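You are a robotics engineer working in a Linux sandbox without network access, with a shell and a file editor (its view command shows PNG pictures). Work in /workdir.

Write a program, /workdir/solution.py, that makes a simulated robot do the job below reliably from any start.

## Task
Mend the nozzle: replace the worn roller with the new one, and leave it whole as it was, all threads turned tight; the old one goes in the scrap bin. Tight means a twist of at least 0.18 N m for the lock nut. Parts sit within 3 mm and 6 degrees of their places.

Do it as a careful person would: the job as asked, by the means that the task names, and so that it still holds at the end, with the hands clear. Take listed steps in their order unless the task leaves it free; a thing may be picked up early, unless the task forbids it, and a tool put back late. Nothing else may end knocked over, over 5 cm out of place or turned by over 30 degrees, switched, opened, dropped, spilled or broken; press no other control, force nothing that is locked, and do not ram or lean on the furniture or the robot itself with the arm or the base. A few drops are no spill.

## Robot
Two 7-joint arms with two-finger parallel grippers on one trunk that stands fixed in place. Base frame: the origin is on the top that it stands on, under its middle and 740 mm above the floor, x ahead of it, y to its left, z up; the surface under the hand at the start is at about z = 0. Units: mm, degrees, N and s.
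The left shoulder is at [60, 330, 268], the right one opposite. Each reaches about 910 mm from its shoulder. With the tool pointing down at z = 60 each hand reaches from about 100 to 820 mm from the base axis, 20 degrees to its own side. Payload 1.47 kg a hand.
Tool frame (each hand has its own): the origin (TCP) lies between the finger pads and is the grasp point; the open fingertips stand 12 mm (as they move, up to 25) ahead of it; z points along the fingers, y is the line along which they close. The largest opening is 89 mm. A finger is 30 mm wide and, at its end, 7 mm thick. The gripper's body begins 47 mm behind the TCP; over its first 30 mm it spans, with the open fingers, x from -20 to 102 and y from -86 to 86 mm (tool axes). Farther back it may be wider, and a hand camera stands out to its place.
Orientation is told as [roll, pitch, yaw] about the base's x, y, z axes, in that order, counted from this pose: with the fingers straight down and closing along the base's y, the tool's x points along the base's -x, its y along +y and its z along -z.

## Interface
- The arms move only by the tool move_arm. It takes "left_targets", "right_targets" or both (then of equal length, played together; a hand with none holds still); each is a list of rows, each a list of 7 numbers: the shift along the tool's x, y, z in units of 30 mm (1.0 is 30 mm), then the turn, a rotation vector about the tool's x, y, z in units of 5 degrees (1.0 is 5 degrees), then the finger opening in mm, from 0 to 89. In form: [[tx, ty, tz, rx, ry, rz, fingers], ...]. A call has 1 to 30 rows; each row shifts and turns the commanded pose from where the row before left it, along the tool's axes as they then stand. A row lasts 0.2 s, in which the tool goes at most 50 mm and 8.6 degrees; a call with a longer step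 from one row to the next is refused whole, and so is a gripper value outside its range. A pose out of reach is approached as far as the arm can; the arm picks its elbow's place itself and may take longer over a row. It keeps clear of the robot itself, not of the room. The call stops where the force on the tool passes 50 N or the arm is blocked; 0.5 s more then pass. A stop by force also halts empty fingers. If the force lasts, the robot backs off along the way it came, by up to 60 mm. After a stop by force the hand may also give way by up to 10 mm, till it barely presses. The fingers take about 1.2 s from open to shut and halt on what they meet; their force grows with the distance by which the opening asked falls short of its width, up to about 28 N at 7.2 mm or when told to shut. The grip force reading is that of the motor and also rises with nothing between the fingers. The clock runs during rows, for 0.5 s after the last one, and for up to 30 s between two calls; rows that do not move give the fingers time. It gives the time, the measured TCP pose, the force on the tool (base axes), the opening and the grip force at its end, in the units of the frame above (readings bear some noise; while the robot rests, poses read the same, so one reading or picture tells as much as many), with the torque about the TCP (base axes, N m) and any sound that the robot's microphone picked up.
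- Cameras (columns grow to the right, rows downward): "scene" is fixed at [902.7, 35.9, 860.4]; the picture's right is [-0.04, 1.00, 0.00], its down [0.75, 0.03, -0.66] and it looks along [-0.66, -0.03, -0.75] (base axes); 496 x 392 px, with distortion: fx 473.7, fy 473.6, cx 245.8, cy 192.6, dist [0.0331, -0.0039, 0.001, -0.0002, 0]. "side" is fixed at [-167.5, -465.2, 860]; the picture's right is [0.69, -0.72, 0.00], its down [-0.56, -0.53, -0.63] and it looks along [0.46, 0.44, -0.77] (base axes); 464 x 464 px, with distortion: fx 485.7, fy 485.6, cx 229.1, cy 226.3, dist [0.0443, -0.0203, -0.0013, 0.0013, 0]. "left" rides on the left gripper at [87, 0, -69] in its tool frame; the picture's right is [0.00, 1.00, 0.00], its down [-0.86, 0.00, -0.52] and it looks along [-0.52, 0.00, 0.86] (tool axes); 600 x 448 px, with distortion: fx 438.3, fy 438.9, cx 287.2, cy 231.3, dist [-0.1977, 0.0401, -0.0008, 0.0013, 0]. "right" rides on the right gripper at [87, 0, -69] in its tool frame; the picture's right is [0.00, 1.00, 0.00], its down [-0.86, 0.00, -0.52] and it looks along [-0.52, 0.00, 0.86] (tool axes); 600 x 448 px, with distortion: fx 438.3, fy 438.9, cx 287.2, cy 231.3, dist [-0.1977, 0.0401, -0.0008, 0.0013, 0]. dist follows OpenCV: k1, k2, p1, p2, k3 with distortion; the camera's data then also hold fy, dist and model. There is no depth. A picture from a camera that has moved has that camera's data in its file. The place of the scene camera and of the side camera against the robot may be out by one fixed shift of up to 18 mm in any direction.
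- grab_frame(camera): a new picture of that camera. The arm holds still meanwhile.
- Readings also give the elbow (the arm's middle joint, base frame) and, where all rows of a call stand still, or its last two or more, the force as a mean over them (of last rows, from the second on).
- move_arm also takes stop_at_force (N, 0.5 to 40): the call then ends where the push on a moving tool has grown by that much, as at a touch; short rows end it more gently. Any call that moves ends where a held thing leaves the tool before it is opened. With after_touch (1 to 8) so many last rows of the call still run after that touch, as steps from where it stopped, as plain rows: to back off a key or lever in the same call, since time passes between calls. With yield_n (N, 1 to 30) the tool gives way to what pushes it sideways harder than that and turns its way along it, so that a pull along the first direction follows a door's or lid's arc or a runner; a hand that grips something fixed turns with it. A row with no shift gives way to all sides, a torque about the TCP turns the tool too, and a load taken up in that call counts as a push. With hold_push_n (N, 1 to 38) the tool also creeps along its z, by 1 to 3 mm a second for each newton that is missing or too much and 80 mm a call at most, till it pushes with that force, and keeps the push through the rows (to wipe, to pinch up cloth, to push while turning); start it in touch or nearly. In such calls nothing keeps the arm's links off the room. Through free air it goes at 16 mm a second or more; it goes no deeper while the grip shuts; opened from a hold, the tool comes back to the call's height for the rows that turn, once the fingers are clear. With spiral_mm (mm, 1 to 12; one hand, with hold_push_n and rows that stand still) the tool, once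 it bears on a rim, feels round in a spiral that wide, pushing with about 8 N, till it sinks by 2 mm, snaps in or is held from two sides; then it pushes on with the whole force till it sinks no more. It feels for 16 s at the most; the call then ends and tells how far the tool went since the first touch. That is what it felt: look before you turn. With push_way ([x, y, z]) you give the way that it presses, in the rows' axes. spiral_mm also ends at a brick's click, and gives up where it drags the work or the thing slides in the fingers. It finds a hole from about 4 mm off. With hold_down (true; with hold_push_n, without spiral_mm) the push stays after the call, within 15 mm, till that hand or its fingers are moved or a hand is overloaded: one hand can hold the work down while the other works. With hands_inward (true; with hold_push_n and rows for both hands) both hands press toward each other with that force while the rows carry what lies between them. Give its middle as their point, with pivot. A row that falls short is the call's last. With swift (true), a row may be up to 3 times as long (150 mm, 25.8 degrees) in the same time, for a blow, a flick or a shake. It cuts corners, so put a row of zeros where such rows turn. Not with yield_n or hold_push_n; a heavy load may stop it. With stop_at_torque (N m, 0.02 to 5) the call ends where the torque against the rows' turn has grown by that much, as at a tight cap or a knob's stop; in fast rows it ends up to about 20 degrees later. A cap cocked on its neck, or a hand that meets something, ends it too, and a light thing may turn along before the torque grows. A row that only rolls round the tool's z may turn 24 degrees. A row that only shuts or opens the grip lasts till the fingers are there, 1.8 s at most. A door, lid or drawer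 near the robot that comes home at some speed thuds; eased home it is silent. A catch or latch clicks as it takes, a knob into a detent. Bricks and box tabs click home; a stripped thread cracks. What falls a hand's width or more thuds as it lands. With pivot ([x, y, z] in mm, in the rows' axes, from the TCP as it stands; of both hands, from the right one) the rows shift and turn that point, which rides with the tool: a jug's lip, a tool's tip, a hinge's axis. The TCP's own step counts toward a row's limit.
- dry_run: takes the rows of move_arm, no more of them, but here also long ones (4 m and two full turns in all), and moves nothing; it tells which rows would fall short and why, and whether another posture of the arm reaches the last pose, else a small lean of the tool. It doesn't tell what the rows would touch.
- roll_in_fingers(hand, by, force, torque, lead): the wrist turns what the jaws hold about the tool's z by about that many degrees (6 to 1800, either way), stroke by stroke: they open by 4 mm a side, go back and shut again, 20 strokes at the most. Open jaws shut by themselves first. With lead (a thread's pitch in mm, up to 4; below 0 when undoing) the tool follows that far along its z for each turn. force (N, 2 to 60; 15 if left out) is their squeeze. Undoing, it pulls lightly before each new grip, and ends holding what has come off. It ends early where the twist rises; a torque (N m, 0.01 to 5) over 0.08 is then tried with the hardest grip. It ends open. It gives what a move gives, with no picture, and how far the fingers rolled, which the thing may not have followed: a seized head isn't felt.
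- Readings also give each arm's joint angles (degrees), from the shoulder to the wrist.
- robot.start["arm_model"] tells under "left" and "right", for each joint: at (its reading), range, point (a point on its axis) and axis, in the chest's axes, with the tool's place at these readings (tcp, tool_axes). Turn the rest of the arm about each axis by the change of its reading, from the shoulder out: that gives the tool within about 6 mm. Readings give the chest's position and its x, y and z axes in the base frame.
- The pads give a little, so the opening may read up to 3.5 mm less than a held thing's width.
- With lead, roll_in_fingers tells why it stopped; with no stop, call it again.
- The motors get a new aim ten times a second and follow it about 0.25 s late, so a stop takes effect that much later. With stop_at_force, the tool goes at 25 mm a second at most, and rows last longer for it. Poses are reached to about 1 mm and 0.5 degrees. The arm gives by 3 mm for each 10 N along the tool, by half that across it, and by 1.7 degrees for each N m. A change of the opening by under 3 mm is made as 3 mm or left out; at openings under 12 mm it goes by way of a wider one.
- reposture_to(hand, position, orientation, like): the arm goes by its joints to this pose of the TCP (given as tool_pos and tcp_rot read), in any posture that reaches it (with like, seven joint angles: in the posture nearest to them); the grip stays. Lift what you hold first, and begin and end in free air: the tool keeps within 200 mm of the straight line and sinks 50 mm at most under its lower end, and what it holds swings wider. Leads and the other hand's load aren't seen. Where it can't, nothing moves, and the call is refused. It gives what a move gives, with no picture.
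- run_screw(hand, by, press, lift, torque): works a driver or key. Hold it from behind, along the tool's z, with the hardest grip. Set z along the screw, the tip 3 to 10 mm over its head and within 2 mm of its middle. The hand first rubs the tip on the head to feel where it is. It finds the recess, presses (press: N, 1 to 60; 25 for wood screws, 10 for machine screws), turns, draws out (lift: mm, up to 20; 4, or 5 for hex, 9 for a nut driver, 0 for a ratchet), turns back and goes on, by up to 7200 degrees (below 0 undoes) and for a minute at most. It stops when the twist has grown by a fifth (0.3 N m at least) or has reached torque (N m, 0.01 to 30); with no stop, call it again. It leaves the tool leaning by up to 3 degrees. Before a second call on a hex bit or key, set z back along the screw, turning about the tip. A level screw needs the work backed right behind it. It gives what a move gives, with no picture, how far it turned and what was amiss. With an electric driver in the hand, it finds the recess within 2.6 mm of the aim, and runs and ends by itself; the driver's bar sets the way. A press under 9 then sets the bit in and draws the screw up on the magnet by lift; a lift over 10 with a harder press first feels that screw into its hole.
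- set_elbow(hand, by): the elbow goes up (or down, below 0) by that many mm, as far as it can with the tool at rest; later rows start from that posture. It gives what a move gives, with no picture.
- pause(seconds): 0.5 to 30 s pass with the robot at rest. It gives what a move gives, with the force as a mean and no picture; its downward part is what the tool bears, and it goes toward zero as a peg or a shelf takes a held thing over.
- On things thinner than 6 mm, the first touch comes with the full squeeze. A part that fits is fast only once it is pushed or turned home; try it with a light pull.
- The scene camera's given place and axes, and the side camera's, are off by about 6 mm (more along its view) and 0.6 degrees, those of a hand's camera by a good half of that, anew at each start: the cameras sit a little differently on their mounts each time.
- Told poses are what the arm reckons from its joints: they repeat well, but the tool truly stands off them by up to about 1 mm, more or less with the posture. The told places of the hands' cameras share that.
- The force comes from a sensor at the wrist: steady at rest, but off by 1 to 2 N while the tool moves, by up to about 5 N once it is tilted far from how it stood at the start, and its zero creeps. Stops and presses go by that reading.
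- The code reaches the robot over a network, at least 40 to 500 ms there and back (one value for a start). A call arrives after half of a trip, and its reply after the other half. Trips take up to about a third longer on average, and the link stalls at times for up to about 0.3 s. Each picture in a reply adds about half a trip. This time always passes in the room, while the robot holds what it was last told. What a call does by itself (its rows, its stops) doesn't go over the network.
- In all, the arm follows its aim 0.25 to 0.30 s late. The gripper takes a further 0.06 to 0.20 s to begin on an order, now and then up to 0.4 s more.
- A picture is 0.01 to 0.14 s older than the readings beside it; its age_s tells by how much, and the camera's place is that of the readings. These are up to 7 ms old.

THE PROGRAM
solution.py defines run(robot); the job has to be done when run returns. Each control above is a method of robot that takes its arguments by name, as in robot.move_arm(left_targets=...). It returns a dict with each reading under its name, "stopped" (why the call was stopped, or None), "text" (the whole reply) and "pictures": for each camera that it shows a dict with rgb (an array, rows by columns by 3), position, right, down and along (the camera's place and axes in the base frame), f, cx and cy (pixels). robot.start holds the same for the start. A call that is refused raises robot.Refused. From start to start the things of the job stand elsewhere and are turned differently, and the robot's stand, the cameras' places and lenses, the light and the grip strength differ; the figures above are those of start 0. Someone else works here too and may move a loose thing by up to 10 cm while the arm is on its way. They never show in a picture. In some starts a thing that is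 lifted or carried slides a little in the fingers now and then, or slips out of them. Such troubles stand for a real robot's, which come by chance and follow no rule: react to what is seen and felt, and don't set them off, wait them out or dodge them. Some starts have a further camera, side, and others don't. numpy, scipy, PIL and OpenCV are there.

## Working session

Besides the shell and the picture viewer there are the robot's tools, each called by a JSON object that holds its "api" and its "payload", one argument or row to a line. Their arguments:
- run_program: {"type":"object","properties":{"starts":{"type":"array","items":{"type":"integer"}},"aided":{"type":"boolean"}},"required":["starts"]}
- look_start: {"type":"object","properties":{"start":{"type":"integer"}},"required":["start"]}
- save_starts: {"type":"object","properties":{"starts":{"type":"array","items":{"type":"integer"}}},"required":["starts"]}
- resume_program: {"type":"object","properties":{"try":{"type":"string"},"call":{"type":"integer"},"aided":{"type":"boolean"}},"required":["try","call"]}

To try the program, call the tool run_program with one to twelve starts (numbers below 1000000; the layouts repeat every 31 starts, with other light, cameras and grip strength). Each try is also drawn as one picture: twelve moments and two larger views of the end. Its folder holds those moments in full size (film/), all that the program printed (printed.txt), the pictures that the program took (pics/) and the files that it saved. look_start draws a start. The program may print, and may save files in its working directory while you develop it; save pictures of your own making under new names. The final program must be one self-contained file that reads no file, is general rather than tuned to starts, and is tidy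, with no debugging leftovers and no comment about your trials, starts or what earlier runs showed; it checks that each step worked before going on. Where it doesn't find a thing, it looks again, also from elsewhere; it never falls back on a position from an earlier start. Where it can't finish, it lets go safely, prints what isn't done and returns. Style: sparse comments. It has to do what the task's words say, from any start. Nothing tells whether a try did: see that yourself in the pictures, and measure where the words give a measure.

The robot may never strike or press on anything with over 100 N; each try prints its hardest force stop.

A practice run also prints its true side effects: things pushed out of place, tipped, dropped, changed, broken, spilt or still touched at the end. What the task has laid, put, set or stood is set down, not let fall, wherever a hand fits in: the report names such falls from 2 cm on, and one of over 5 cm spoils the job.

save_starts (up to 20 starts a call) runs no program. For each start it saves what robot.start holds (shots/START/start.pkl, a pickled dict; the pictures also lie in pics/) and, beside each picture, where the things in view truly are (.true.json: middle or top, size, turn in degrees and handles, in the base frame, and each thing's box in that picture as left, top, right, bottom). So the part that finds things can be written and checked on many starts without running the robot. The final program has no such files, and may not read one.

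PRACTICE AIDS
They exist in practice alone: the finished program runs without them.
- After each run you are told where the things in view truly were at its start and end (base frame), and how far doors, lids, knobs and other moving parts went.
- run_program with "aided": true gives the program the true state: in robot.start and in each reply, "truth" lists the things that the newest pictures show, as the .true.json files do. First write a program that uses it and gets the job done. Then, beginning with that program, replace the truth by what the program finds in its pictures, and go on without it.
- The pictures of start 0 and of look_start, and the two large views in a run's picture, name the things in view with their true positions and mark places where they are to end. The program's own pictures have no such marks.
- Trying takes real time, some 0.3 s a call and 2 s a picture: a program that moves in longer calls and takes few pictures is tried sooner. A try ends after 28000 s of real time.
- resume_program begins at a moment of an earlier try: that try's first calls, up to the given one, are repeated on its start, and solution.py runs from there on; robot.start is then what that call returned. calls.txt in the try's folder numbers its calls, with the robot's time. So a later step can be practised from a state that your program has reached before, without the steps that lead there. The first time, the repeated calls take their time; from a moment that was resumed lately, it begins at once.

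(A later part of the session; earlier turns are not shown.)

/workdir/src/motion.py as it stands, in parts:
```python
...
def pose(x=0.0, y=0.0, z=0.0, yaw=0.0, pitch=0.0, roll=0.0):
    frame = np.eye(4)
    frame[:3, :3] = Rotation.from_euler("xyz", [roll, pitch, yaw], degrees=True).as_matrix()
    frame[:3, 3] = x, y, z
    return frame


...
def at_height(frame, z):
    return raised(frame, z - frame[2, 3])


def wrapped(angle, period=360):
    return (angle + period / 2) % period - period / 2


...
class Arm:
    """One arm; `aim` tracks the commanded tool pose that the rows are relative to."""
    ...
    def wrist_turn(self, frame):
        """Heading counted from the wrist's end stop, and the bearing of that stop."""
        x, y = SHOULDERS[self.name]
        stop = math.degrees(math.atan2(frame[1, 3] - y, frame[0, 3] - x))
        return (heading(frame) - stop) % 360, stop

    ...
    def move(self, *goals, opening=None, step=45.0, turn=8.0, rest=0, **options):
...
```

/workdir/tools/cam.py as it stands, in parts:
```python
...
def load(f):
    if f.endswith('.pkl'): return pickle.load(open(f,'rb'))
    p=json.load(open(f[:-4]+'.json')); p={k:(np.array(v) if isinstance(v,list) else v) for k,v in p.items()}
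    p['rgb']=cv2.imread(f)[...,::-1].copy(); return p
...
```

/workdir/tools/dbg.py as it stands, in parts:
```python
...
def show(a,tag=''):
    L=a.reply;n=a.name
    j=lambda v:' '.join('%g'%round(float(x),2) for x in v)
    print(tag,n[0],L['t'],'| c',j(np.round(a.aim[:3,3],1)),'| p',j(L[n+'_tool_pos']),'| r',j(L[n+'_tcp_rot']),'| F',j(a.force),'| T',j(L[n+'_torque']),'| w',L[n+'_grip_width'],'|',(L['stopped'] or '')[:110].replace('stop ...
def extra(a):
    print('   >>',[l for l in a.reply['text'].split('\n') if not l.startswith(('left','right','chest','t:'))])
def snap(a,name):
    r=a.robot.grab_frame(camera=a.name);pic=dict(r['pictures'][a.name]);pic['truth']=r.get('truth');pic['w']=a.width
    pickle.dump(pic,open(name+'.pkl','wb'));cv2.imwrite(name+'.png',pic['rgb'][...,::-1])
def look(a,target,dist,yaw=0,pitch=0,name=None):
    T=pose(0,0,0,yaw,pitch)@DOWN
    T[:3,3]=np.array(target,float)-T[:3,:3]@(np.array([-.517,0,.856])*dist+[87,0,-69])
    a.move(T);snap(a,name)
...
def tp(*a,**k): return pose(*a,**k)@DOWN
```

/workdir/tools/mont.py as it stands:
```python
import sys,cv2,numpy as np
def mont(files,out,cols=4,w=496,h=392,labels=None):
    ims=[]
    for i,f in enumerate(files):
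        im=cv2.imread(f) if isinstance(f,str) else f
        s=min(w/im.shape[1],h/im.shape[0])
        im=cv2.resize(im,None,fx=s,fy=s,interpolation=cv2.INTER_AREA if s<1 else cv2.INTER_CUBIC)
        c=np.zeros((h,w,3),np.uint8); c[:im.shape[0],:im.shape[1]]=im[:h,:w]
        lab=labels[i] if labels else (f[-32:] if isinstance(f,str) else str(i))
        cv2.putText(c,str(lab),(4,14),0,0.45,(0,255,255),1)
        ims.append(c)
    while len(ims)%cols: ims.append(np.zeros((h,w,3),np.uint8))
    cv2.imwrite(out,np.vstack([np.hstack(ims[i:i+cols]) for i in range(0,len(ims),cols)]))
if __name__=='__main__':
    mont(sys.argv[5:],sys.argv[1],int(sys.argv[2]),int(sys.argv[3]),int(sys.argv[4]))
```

```bash
cd /workdir; grep -v "401.0, 264" runs/018_start0/printed.txt | head -32 | cut -c1-330; python3 tools/mont.py view/m.png 3 600 448 runs/018_start0/{n0,n1,n2,n3,n4}.png runs/017_start0/p4.png
```

```text
grip l 360.3 | c 401 210.2 32 | p 400.9 210.5 31.9 | r 0 0.1 -90.1 | F -0.19 0.32 0.08 | T -0.05 -0.03 0 | w 25.2 | 
touch l 367.2 | c 353.8 100.8 79.7 | p 353.8 100.8 79.7 | r 0.1 0 -90 | F -0.8 0.3 0.3 | T -0.03 -0.01 0 | w 25.2 | row 8 (left hand): changed by as much as was asked; the commanded pose now li
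    truth lock nut [354.0, 95.0, 57.0] 91.0 0 [48.0, 66.0]
spiral l 370.2 | c 352.1 101.6 74.7 | p 352.1 101.6 74.7 | r 0.1 0 -89.9 | F -1.83 1.23 4.77 | T 0.01 0 0.02 | w 25.2 | row 10 (left hand): it sank and bears again, or is held from two sides; the commanded pose is now t
   >> ['the left tool went since the first touch: [-1.7, 0.9, -5.1]', 'stopped in row 10 (left hand): it sank and bears again, or is held from two sides; the commanded pose is now the measured one']
    truth lock nut [353.0, 95.0, 52.0] 91.0 0 [43.0, 60.0]
    truth turbo nozzle [339.0, 19.0, 31.0] -90.0 0 [8.0, 53.0]
[352.10872664  96.60000762  74.7       ]
stroke0 l 373.7 | c 352 91.5 74.2 | p 351.6 91.1 74.1 | r -0.1 0.3 90 | F -1.8 -1.1 0.5 | T -0.03 0.15 0.03 | w 25.2 | 
    truth lock nut [352.0, 97.0, 51.0] -89.0 0 [42.0, 60.0]
stroke1 l 383.3 | c 352.1 91.8 72.8 | p 352.3 91.7 72.7 | r -0.2 -0.1 89.8 | F 0.9 0.7 -0.1 | T -0.04 -0.03 0.03 | w 25.2 | 
    truth lock nut [353.0, 97.0, 51.0] 91.0 0 [42.0, 59.0]
stroke2 l 393.8 | c 351.9 91.6 72.6 | p 351.8 91.4 72.3 | r -0.1 -0.1 90 | F -0.7 -0.1 0.2 | T -0.02 -0.01 0.04 | w 25.2 | 
    truth lock nut [352.0, 97.0, 50.0] -89.0 0 [41.0, 59.0]
stroke3 l 403.6 | c 352.2 91.5 73 | p 352.4 91.5 72.9 | r -0.1 -0.1 89.9 | F 0.7 2.5 0.7 | T -0.01 -0.01 0.02 | w 25.2 | 
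stroke4 l 414.1 | c 351.8 91.5 72.7 | p 351.6 91.1 72.5 | r 0.1 0 90 | F -1.6 -0.4 0.3 | T -0.1 -0.02 0.03 | w 25.2 | 
stroke5 l 424.0 | c 352.2 91.6 72.8 | p 352.6 91.9 72.7 | r -0.1 0 89.8 | F 1.3 0.7 0.1 | T -0.07 0.01 0.02 | w 25.2 | 
stroke6 l 434.4 | c 352.1 91.6 72.9 | p 352.2 91.7 72.8 | r 0 0 90.1 | F -0.7 0.1 -0.1 | T -0.04 -0.01 0.03 | w 25.2 | 
stroke7 l 444.2 | c 352.2 91.6 73 | p 352.5 91.7 72.9 | r -0.1 -0.2 89.6 | F -0.7 0.6 2.9 | T -0.05 0.07 0.03 | w 25.2 | 
stroke8 l 454.8 | c 352.1 91.7 72.9 | p 352.5 92 72.8 | r 0.1 0 89.8 | F -0.2 0.5 0.3 | T -0.04 -0.01 -0.02 | w 25.2 | 
stroke9 l 465.0 | c 351.9 91.5 73.1 | p 352.1 91.8 73.1 | r -0.1 -0.1 90.1 | F 1.9 0.9 -0.1 | T -0.04 0.06 0 | w 25.2 | 
stroke10 l 475.2 | c 352.2 91.7 73 | p 352.3 91.6 73.1 | r 0 -0.1 89.7 | F -0.5 0.1 2.5 | T -0.03 0.04 0.03 | w 25.2 | 
stroke11 l 485.3 | c 352.4 92.2 73.5 | p 352.4 92.2 73.5 | r -0.2 -0.2 93 | F 0.1 0.8 0.9 | T -0.03 -0.07 -0.12 | w 25.2 | row 8 (left hand): the torque grew by the amount asked; the commanded pose is now the measured one
    truth lock nut [352.0, 97.0, 46.0] 95.0 0 [37.0, 55.0]
    truth lock nut [352.0, 97.0, 46.0] 95.0 0 [37.0, 55.0]
regrip l 496.4 | c 352 101.5 73.8 | p 352 101.3 74.1 | r 0 0.3 -89.7 | F -0.27 0.13 0.13 | T -0.07 -0.06 0.04 | w 25.5 | 
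+6 l 497.9 | c 352.5 101.4 73.8 | p 352.3 101.4 74.1 | r 0 0.3 -95.6 | F 0.8 0.05 0.48 | T -0.1 -0.09 0.14 | w 25.5 | 
+6 l 499.3 | c 353 101.4 73.9 | p 353 101.4 74 | r 0 0.3 -101.7 | F 0.22 -0.29 -0.02 | T -0.02 -0.01 0.19 | w 25.5 | 
+6 l 500.8 | c 353.6 101.2 73.9 | p 353.7 100.9 74.1 | r 0 0.2 -107.6 | F 0.3 -0.29 0.06 | T -0.1 -0.01 0.21 | w 25.5 | 
   >> []
    truth lock nut [353.0, 97.0, 46.0] 77.0 0 [37.0, 55.0]
+6 l 502.5 | c 354.1 100.9 74 | p 354.1 100.5 74.1 | r 0 0 -113.5 | F 0.67 -2.3 -0.06 | T -0.08 0 0.27 | w 25.5 | 
```

View /workdir/view/m.png

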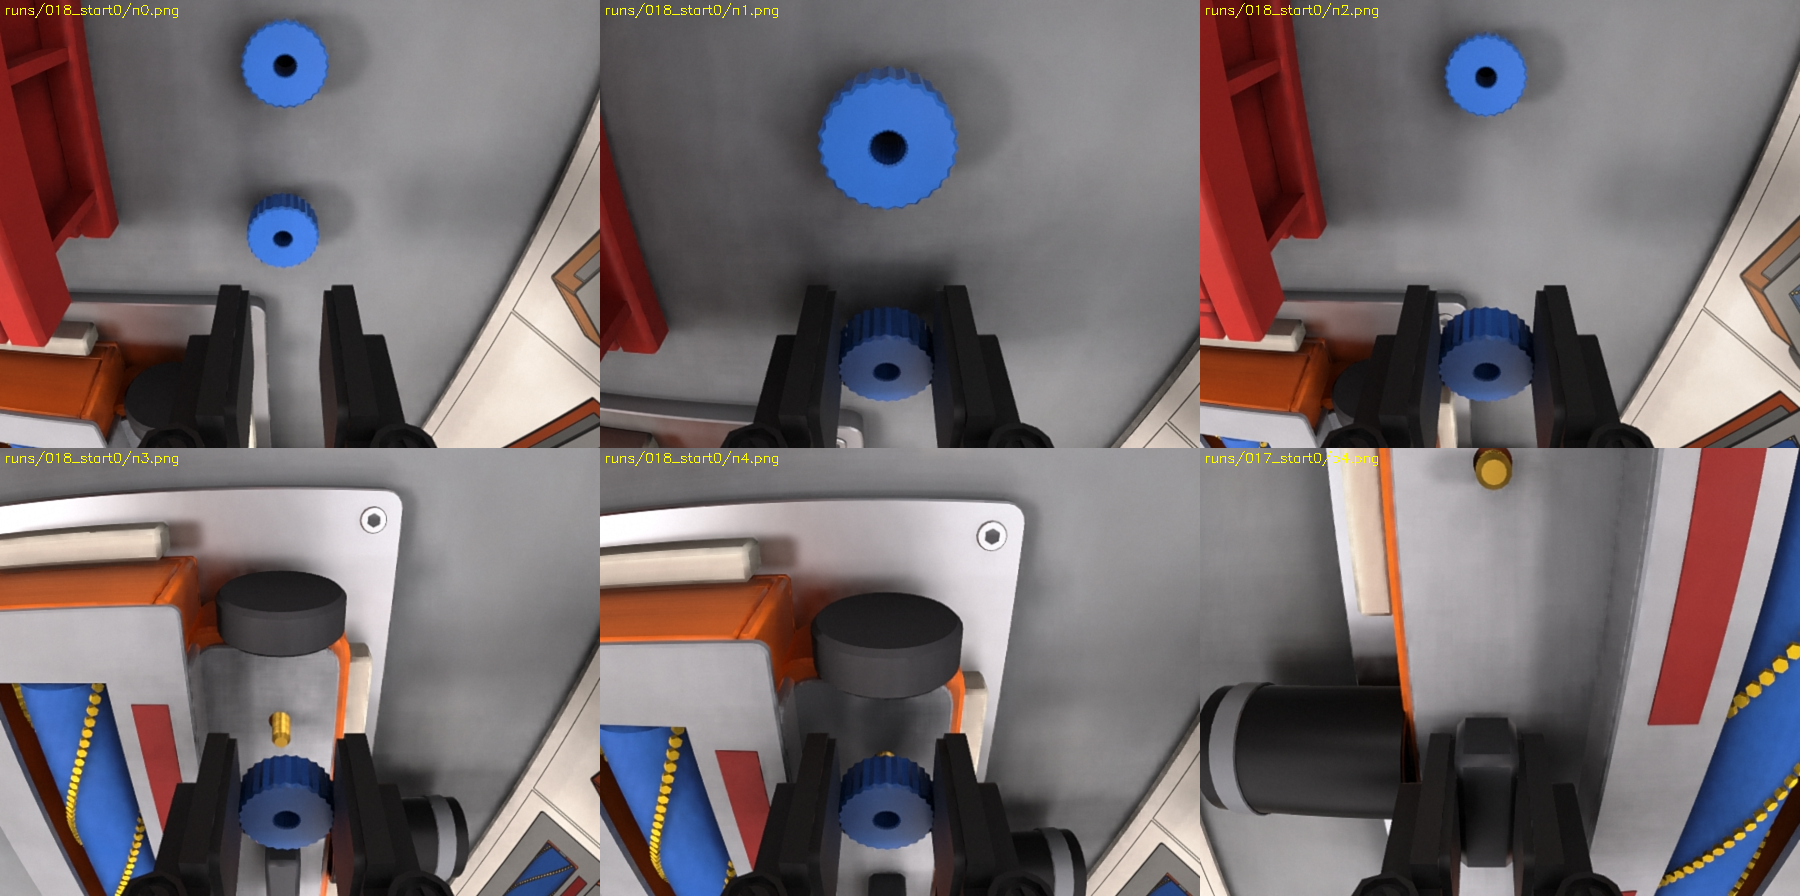

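```bash
cd /workdir; ls shots/3/pics; python3 tools/mont.py view/m.png 6 300 224 $(for i in $(seq 1 30); do ls shots/$i/pics/*right.png; done)
```

```text
000_left.json
000_left.png
000_left.true.json
000_right.json
000_right.png
000_right.true.json
000_scene.json
000_scene.png
000_scene.true.json
000_side.json
000_side.png
000_side.true.json
```

View /workdir/view/m.png

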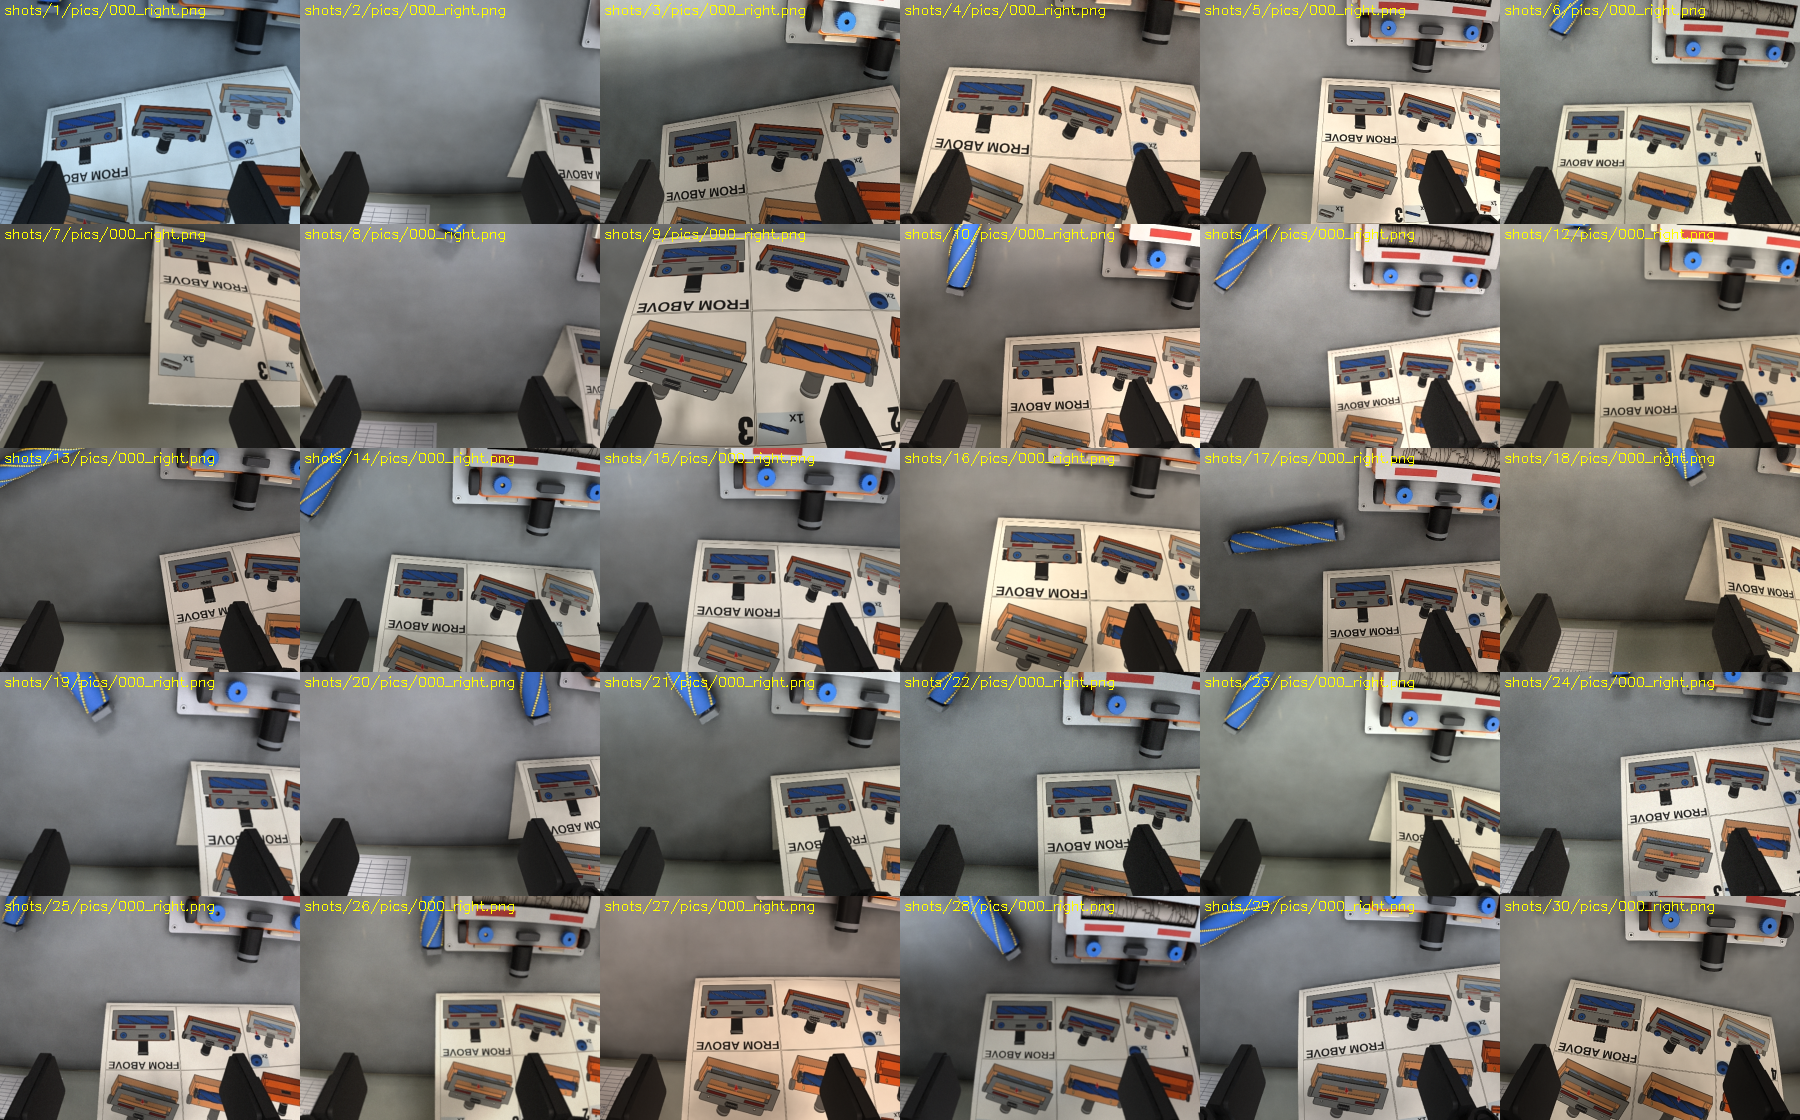

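```bash
cd /workdir; cat > /tmp/r.py <<'E'
def run(robot):
    L=Arm(robot,'left');R=Arm(robot,'right');T={}
    def note(a,name):
        for t in pickle.load(open(name+'.pkl','rb'))['truth']:
            if 'centre' in t: T[t['name']]=t
    def go(a,*g,**k):
        if a.move(*g,**k): show(a,'SHORT');extra(a)
    for a,y in ((R,-330),(L,330)):
        go(a,at_height(a.aim,398),tp(365,y,398,180,9));snap(a,'sv%d'%y);note(a,'sv%d'%y)
    go(L,tp(365,0,398,180,9));snap(L,'sv0');note(L,'sv0')
    y0=T['sole plate']['centre'][1]
    for a in (L,R):
        az=a.wrist_turn(pose(315,y0))[1]
        order=(90,180,270) if a is R else (270,180,90)
        for i,ph in enumerate(order):
            go(a,tp(315,y0,200,az+ph));snap(a,'cal%s%d'%(a.name[0],i))
        go(a,tp(330,y0,135,az+order[-1]));snap(a,'cal%s3'%a.name[0])
        if a is L:
            go(a,tp(352,y0+71,105,90));snap(a,'nut0')
            go(a,tp(352,y0+71,200,90));look(a,[150,y0,0],360,90,24,'park')
            look(a,[265,y0+325+0,70],330,180,22,'bin');go(a,tp(300,480,350,180))
    c=T['new roller']['centre'];yaw=T['new roller']['yaw']
    go(R,at_height(R.aim,200))
    az=R.wrist_turn(pose(*c))[1]
    def best(y): return az+180+wrapped(y-az-180,180)
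    look(R,c,240,best(yaw+90),10,'ro0')
    go(R,tp(c[0],c[1],c[2]+85,best(yaw)));snap(R,'ro1');show(R,'end')
E
cat src/motion.py tools/dbg.py /tmp/r.py > solution.py
```

```text
(no output)
```

{"api": "run_program", "payload": {
  "starts": [1,3,8,9,13,17,26,28,2,5,23,7],
  "aided": true
}}

```text
start 1: the program ran to its end; ended at 54 s after 37 calls; force stops 0; side effects: none; picture: runs/019_start1/film.png
truly, at the start (base frame, mm): new roller middle [264.0, -239.0, 23.0], turned 167.0 degrees; sole plate middle [306.0, 20.0, 45.0], turned -90.0 degrees; lock nut middle [352.0, 96.0, 46.0], turned -90.0 degrees; lock nut middle [352.0, -56.0, 46.0], turned -90.0 degrees; worn roller middle [284.0, 20.0, 36.0], turned -90.0 degrees; scrap bin top [265.0, 345.0, 8.0], turned -90.0 degrees; leaflet middle [594.0, -78.0, 133.0], turned -78.0 degrees; turbo nozzle middle [339.0, 20.0, 31.0], turned -90.0 degrees; scrap bin middle [265.0, 345.0, 35.0], turned -90.0 degrees
truly, at the end (base frame, mm): new roller middle [264.0, -239.0, 23.0], turned 167.0 degrees; sole plate middle [306.0, 20.0, 45.0], turned -90.0 degrees; lock nut middle [352.0, 96.0, 46.0], turned -90.0 degrees; lock nut middle [352.0, -56.0, 46.0], turned -90.0 degrees; worn roller middle [284.0, 20.0, 36.0], turned -90.0 degrees; scrap bin top [265.0, 345.0, 8.0], turned -90.0 degrees; turbo nozzle middle [339.0, 20.0, 31.0], turned -90.0 degrees; scrap bin middle [265.0, 345.0, 35.0], turned -90.0 degrees; leaflet middle [594.0, -78.0, 133.0], turned -78.0 degrees
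end r 53.9 | c 264.2 -239 108.1 | p 264.6 -239 108.5 | r 0 -0.3 166.8 | F 0.1 0.4 -0.2 | T -0.07 0.01 0.01 | w 88.8 |

start 3: the program ran to its end; ended at 55 s after 37 calls; force stops 0; side effects: none; picture: runs/019_start3/film.png
truly, at the start (base frame, mm): new roller middle [146.0, -141.0, 20.0], turned -101.0 degrees; sole plate middle [306.0, -130.0, 45.0], turned -90.0 degrees; lock nut middle [352.0, -54.0, 46.0], turned -90.0 degrees; lock nut middle [352.0, -206.0, 46.0], turned -90.0 degrees; worn roller middle [284.0, -130.0, 36.0], turned -90.0 degrees; scrap bin top [265.0, 195.0, 8.0], turned -90.0 degrees; leaflet middle [592.0, -260.0, 133.0], turned -79.0 degrees; turbo nozzle middle [338.0, -130.0, 31.0], turned -90.0 degrees; scrap bin middle [265.0, 195.0, 35.0], turned -90.0 degrees
truly, at the end (base frame, mm): new roller middle [146.0, -141.0, 20.0], turned -101.0 degrees; sole plate middle [306.0, -130.0, 45.0], turned -90.0 degrees; lock nut middle [352.0, -54.0, 46.0], turned -90.0 degrees; lock nut middle [352.0, -206.0, 46.0], turned -90.0 degrees; worn roller middle [284.0, -130.0, 36.0], turned -90.0 degrees; scrap bin top [265.0, 195.0, 8.0], turned -90.0 degrees; turbo nozzle middle [338.0, -130.0, 31.0], turned -90.0 degrees; scrap bin middle [265.0, 195.0, 35.0], turned -90.0 degrees
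end r 54.6 | c 145.9 -140.9 105.2 | p 145.7 -140.8 105.8 | r -0.2 0 -100.9 | F -0.4 0 0.1 | T 0 -0.06 0 | w 88.9 |

start 8: the program ran to its end; ended at 59 s after 38 calls; force stops 0; side effects: none; picture: runs/019_start8/film.png
truly, at the start (base frame, mm): new roller middle [226.0, -470.0, 24.0], turned 162.0 degrees; sole plate middle [306.0, -130.0, 45.0], turned -90.0 degrees; lock nut middle [352.0, -54.0, 46.0], turned -90.0 degrees; lock nut middle [352.0, -206.0, 46.0], turned -90.0 degrees; worn roller middle [284.0, -130.0, 36.0], turned -90.0 degrees; leaflet middle [603.0, -71.0, 133.0], turned -97.0 degrees; turbo nozzle middle [339.0, -130.0, 31.0], turned -90.0 degrees; scrap bin middle [265.0, 195.0, 35.0], turned -90.0 degrees
truly, at the end (base frame, mm): new roller middle [226.0, -470.0, 24.0], turned 162.0 degrees; sole plate middle [306.0, -130.0, 45.0], turned -90.0 degrees; lock nut middle [352.0, -54.0, 46.0], turned -90.0 degrees; lock nut middle [352.0, -206.0, 46.0], turned -90.0 degrees; worn roller middle [284.0, -130.0, 36.0], turned -90.0 degrees; scrap bin top [265.0, 195.0, 8.0], turned -90.0 degrees; turbo nozzle middle [339.0, -130.0, 31.0], turned -90.0 degrees; scrap bin middle [265.0, 195.0, 35.0], turned -90.0 degrees
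end r 58.6 | c 226 -470 109 | p 225.9 -469.8 108.9 | r 0 -0.1 162 | F -0.1 0 -0.5 | T 0.01 0.01 -0.01 | w 88.7 |

start 9: the program ran to its end; ended at 66 s after 37 calls; force stops 0; side effects: none; picture: runs/019_start9/film.png
truly, at the start (base frame, mm): new roller middle [297.0, -286.0, 21.0], turned 102.0 degrees; sole plate middle [306.0, 70.0, 45.0], turned -90.0 degrees; lock nut middle [352.0, 146.0, 46.0], turned -90.0 degrees; lock nut middle [352.0, -6.0, 46.0], turned -90.0 degrees; worn roller middle [284.0, 70.0, 36.0], turned -90.0 degrees; scrap bin top [265.0, 395.0, 8.0], turned -90.0 degrees; leaflet middle [581.0, 3.0, 133.0], turned -89.0 degrees; scrap bin middle [265.0, 395.0, 35.0], turned -90.0 degrees; turbo nozzle middle [339.0, 70.0, 31.0], turned -90.0 degrees
truly, at the end (base frame, mm): new roller middle [297.0, -286.0, 21.0], turned 102.0 degrees; sole plate middle [306.0, 70.0, 45.0], turned -90.0 degrees; lock nut middle [352.0, 146.0, 46.0], turned -90.0 degrees; lock nut middle [352.0, -6.0, 46.0], turned -90.0 degrees; worn roller middle [284.0, 70.0, 36.0], turned -90.0 degrees; scrap bin top [265.0, 395.0, 8.0], turned -90.0 degrees; scrap bin middle [265.0, 395.0, 35.0], turned -90.0 degrees; turbo nozzle middle [339.0, 70.0, 31.0], turned -90.0 degrees; leaflet middle [581.0, 3.0, 133.0], turned -89.0 degrees
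end r 65.2 | c 297.1 -285.8 106 | p 297.4 -285.4 106.2 | r 0.2 0 101.8 | F 0 0.3 0.1 | T -0.04 0.01 0 | w 88.9 |

start 13: the program ran to its end; ended at 65 s after 37 calls; force stops 0; side effects: none; picture: runs/019_start13/film.png
truly, at the start (base frame, mm): new roller middle [350.0, -388.0, 21.0], turned -72.0 degrees; sole plate middle [306.0, -30.0, 45.0], turned -90.0 degrees; lock nut middle [352.0, 46.0, 46.0], turned -90.0 degrees; lock nut middle [352.0, -106.0, 46.0], turned -90.0 degrees; worn roller middle [284.0, -30.0, 36.0], turned -90.0 degrees; scrap bin top [265.0, 295.0, 8.0], turned -90.0 degrees; leaflet middle [594.0, 54.0, 133.0], turned -79.0 degrees; turbo nozzle middle [338.0, -30.0, 31.0], turned -90.0 degrees; scrap bin middle [265.0, 295.0, 35.0], turned -90.0 degrees
truly, at the end (base frame, mm): new roller middle [350.0, -388.0, 21.0], turned -72.0 degrees; sole plate middle [306.0, -30.0, 45.0], turned -90.0 degrees; lock nut middle [352.0, 46.0, 46.0], turned -90.0 degrees; lock nut middle [352.0, -106.0, 46.0], turned -90.0 degrees; worn roller middle [284.0, -30.0, 36.0], turned -90.0 degrees; scrap bin top [265.0, 295.0, 8.0], turned -90.0 degrees; turbo nozzle middle [338.0, -30.0, 31.0], turned -90.0 degrees; scrap bin middle [265.0, 295.0, 35.0], turned -90.0 degrees
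end r 64.9 | c 350 -388 105.9 | p 349.8 -388 105.7 | r -0.2 0.1 108.1 | F -0.1 0.2 -0.1 | T -0.04 -0.02 0 | w 88.8 |

start 17: the program ran to its end; ended at 54 s after 37 calls; force stops 0; side effects: none; picture: runs/019_start17/film.png
truly, at the start (base frame, mm): new roller middle [437.0, -265.0, 20.0], turned 97.0 degrees; sole plate middle [306.0, 20.0, 45.0], turned -90.0 degrees; lock nut middle [352.0, 96.0, 46.0], turned -90.0 degrees; lock nut middle [352.0, -56.0, 46.0], turned -90.0 degrees; worn roller middle [284.0, 20.0, 36.0], turned -90.0 degrees; scrap bin top [265.0, 345.0, 8.0], turned -90.0 degrees; turbo nozzle middle [339.0, 20.0, 31.0], turned -90.0 degrees; scrap bin middle [265.0, 345.0, 35.0], turned -90.0 degrees; leaflet middle [605.0, 22.0, 133.0], turned -86.0 degrees
truly, at the end (base frame, mm): new roller middle [437.0, -265.0, 20.0], turned 97.0 degrees; sole plate middle [306.0, 20.0, 45.0], turned -90.0 degrees; lock nut middle [352.0, 96.0, 46.0], turned -90.0 degrees; lock nut middle [352.0, -56.0, 46.0], turned -90.0 degrees; worn roller middle [284.0, 20.0, 36.0], turned -90.0 degrees; scrap bin top [265.0, 345.0, 8.0], turned -90.0 degrees; turbo nozzle middle [339.0, 20.0, 31.0], turned -90.0 degrees; leaflet middle [605.0, 22.0, 133.0], turned -86.0 degrees; scrap bin middle [265.0, 345.0, 35.0], turned -90.0 degrees
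end r 53.9 | c 436.9 -265.2 105 | p 436.6 -265.7 105.1 | r -0.2 0 -83.2 | F 0.1 0 0.1 | T 0 0.02 0.01 | w 88.8 |

start 26: the program ran to its end; ended at 60 s after 37 calls; force stops 0; side effects: none; picture: runs/019_start26/film.png
truly, at the start (base frame, mm): new roller middle [278.0, -144.0, 20.0], turned 177.0 degrees; sole plate middle [306.0, 20.0, 45.0], turned -90.0 degrees; lock nut middle [352.0, 96.0, 46.0], turned -90.0 degrees; lock nut middle [352.0, -56.0, 46.0], turned -90.0 degrees; worn roller middle [284.0, 20.0, 36.0], turned -90.0 degrees; scrap bin top [265.0, 345.0, 8.0], turned -90.0 degrees; leaflet middle [579.0, 69.0, 133.0], turned -89.0 degrees; scrap bin middle [265.0, 345.0, 35.0], turned -90.0 degrees; turbo nozzle middle [339.0, 20.0, 31.0], turned -90.0 degrees
truly, at the end (base frame, mm): new roller middle [278.0, -144.0, 20.0], turned 177.0 degrees; sole plate middle [306.0, 20.0, 45.0], turned -90.0 degrees; lock nut middle [352.0, 96.0, 46.0], turned -90.0 degrees; lock nut middle [352.0, -56.0, 46.0], turned -90.0 degrees; worn roller middle [284.0, 20.0, 36.0], turned -90.0 degrees; scrap bin top [265.0, 345.0, 8.0], turned -90.0 degrees; turbo nozzle middle [339.0, 20.0, 31.0], turned -90.0 degrees; scrap bin middle [265.0, 345.0, 35.0], turned -90.0 degrees; leaflet middle [579.0, 69.0, 133.0], turned -89.0 degrees
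end r 59.5 | c 277.9 -143.8 105.1 | p 277.6 -143 105.3 | r 0.1 -0.2 177.1 | F -0.3 -0.7 0 | T 0.11 -0.03 0 | w 88.9 |

start 28: the program ran to its end; ended at 67 s after 37 calls; force stops 0; side effects: none; picture: runs/019_start28/film.png
truly, at the start (base frame, mm): new roller middle [276.0, -304.0, 23.0], turned 34.0 degrees; sole plate middle [306.0, -30.0, 45.0], turned -90.0 degrees; lock nut middle [352.0, 46.0, 46.0], turned -90.0 degrees; lock nut middle [352.0, -106.0, 46.0], turned -90.0 degrees; worn roller middle [284.0, -30.0, 36.0], turned -90.0 degrees; scrap bin top [265.0, 295.0, 8.0], turned -90.0 degrees; leaflet middle [558.0, -100.0, 133.0], turned -91.0 degrees; turbo nozzle middle [338.0, -30.0, 31.0], turned -90.0 degrees; scrap bin middle [265.0, 295.0, 35.0], turned -90.0 degrees
truly, at the end (base frame, mm): new roller middle [276.0, -304.0, 23.0], turned 34.0 degrees; sole plate middle [306.0, -30.0, 45.0], turned -90.0 degrees; lock nut middle [352.0, 46.0, 46.0], turned -90.0 degrees; lock nut middle [352.0, -106.0, 46.0], turned -90.0 degrees; worn roller middle [284.0, -30.0, 36.0], turned -90.0 degrees; scrap bin top [265.0, 295.0, 8.0], turned -90.0 degrees; turbo nozzle middle [338.0, -30.0, 31.0], turned -90.0 degrees; leaflet middle [558.0, -100.0, 133.0], turned -91.0 degrees; scrap bin middle [265.0, 295.0, 35.0], turned -90.0 degrees
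end r 66.4 | c 275.9 -303.8 108 | p 275.7 -303.3 108 | r -0.1 -0.1 -145.7 | F 0.1 -0.2 -0.3 | T 0.03 0.01 -0.01 | w 88.8 |

start 2: the program ran to its end; ended at 66 s after 37 calls; force stops 0; side effects: none; picture: runs/019_start2/film.png
truly, at the start (base frame, mm): new roller middle [171.0, -498.0, 23.0], turned -141.0 degrees; sole plate middle [306.0, -130.0, 45.0], turned -90.0 degrees; lock nut middle [352.0, -54.0, 46.0], turned -90.0 degrees; lock nut middle [352.0, -206.0, 46.0], turned -90.0 degrees; worn roller middle [284.0, -130.0, 36.0], turned -90.0 degrees; scrap bin top [265.0, 195.0, 8.0], turned -90.0 degrees; leaflet middle [613.0, -134.0, 133.0], turned -98.0 degrees; turbo nozzle middle [339.0, -130.0, 31.0], turned -90.0 degrees; scrap bin middle [265.0, 195.0, 35.0], turned -90.0 degrees
truly, at the end (base frame, mm): new roller middle [171.0, -498.0, 23.0], turned -141.0 degrees; sole plate middle [306.0, -130.0, 45.0], turned -90.0 degrees; lock nut middle [352.0, -54.0, 46.0], turned -90.0 degrees; lock nut middle [352.0, -206.0, 46.0], turned -90.0 degrees; worn roller middle [284.0, -130.0, 36.0], turned -90.0 degrees; scrap bin top [265.0, 195.0, 8.0], turned -90.0 degrees; turbo nozzle middle [339.0, -130.0, 31.0], turned -90.0 degrees; scrap bin middle [265.0, 195.0, 35.0], turned -90.0 degrees
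end r 65.4 | c 171.1 -497.9 107.9 | p 171.5 -497.7 107.6 | r 0 0.1 39.3 | F -0.1 0.1 -0.3 | T -0.01 -0.02 0.01 | w 88.7 |

start 5: the program ran to its end; ended at 53 s after 37 calls; force stops 0; side effects: none; picture: runs/019_start5/film.png
truly, at the start (base frame, mm): new roller middle [154.0, -172.0, 23.0], turned -36.0 degrees; sole plate middle [306.0, 70.0, 45.0], turned -90.0 degrees; lock nut middle [352.0, 146.0, 46.0], turned -90.0 degrees; lock nut middle [352.0, -6.0, 46.0], turned -90.0 degrees; worn roller middle [284.0, 70.0, 36.0], turned -90.0 degrees; scrap bin top [265.0, 395.0, 8.0], turned -90.0 degrees; scrap bin middle [265.0, 395.0, 35.0], turned -90.0 degrees; leaflet middle [567.0, 79.0, 133.0], turned -93.0 degrees; turbo nozzle middle [339.0, 70.0, 31.0], turned -90.0 degrees
truly, at the end (base frame, mm): new roller middle [154.0, -172.0, 23.0], turned -36.0 degrees; sole plate middle [306.0, 70.0, 45.0], turned -90.0 degrees; lock nut middle [352.0, 146.0, 46.0], turned -90.0 degrees; lock nut middle [352.0, -6.0, 46.0], turned -90.0 degrees; worn roller middle [284.0, 70.0, 36.0], turned -90.0 degrees; scrap bin top [265.0, 395.0, 8.0], turned -90.0 degrees; turbo nozzle middle [339.0, 70.0, 31.0], turned -90.0 degrees; scrap bin middle [265.0, 395.0, 35.0], turned -90.0 degrees
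end r 53.3 | c 154.1 -172 108 | p 154.5 -172 108 | r -0.1 0.2 -35.5 | F 0.5 -0.4 -0.1 | T 0.05 0.04 0 | w 88.9 |

start 23: the program ran to its end; ended at 56 s after 37 calls; force stops 0; side effects: none; picture: runs/019_start23/film.png
truly, at the start (base frame, mm): new roller middle [284.0, -301.0, 23.0], turned 142.0 degrees; sole plate middle [306.0, 20.0, 45.0], turned -90.0 degrees; lock nut middle [352.0, 96.0, 46.0], turned -90.0 degrees; lock nut middle [352.0, -56.0, 46.0], turned -90.0 degrees; worn roller middle [284.0, 20.0, 36.0], turned -90.0 degrees; scrap bin top [265.0, 345.0, 8.0], turned -90.0 degrees; leaflet middle [606.0, 123.0, 133.0], turned -100.0 degrees; scrap bin middle [265.0, 345.0, 35.0], turned -90.0 degrees; turbo nozzle middle [339.0, 20.0, 31.0], turned -90.0 degrees
truly, at the end (base frame, mm): new roller middle [284.0, -301.0, 23.0], turned 142.0 degrees; sole plate middle [306.0, 20.0, 45.0], turned -90.0 degrees; lock nut middle [352.0, 96.0, 46.0], turned -90.0 degrees; lock nut middle [352.0, -56.0, 46.0], turned -90.0 degrees; worn roller middle [284.0, 20.0, 36.0], turned -90.0 degrees; scrap bin top [265.0, 345.0, 8.0], turned -90.0 degrees; turbo nozzle middle [339.0, 20.0, 31.0], turned -90.0 degrees; scrap bin middle [265.0, 345.0, 35.0], turned -90.0 degrees
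end r 55.8 | c 284.2 -301 108 | p 285 -300.9 108.1 | r 0.2 0.2 141.9 | F 0 0.3 0.4 | T -0.03 -0.01 0 | w 88.8 |

start 7: the program ran to its end; ended at 54 s after 37 calls; force stops 0; side effects: none; picture: runs/019_start7/film.png
truly, at the start (base frame, mm): new roller middle [252.0, -168.0, 24.0], turned 38.0 degrees; sole plate middle [306.0, 70.0, 45.0], turned -90.0 degrees; lock nut middle [352.0, 146.0, 46.0], turned -90.0 degrees; lock nut middle [352.0, -6.0, 46.0], turned -90.0 degrees; worn roller middle [284.0, 70.0, 36.0], turned -90.0 degrees; scrap bin top [265.0, 395.0, 8.0], turned -90.0 degrees; leaflet middle [578.0, 130.0, 133.0], turned -96.0 degrees; scrap bin middle [265.0, 395.0, 35.0], turned -90.0 degrees; turbo nozzle middle [339.0, 70.0, 31.0], turned -90.0 degrees
truly, at the end (base frame, mm): new roller middle [252.0, -168.0, 24.0], turned 38.0 degrees; sole plate middle [306.0, 70.0, 45.0], turned -90.0 degrees; lock nut middle [352.0, 146.0, 46.0], turned -90.0 degrees; lock nut middle [352.0, -6.0, 46.0], turned -90.0 degrees; worn roller middle [284.0, 70.0, 36.0], turned -90.0 degrees; scrap bin top [265.0, 395.0, 8.0], turned -90.0 degrees; turbo nozzle middle [339.0, 70.0, 31.0], turned -90.0 degrees; scrap bin middle [265.0, 395.0, 35.0], turned -90.0 degrees; leaflet middle [578.0, 130.0, 133.0], turned -96.0 degrees
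end r 53.4 | c 252.1 -167.9 109.2 | p 252.5 -167.5 109.6 | r 0 -0.1 -142.1 | F -0.5 0.3 0 | T -0.04 -0.09 0 | w 88.8 |
```

```bash
cd /workdir; python3 tools/mont.py view/m.png 4 450 336 runs/019_start26/{sv330,sv0,sv-330,call0,call1,call2,call3,nut0,park,bin,ro0,ro1}.png
```

```text
(no output)
```

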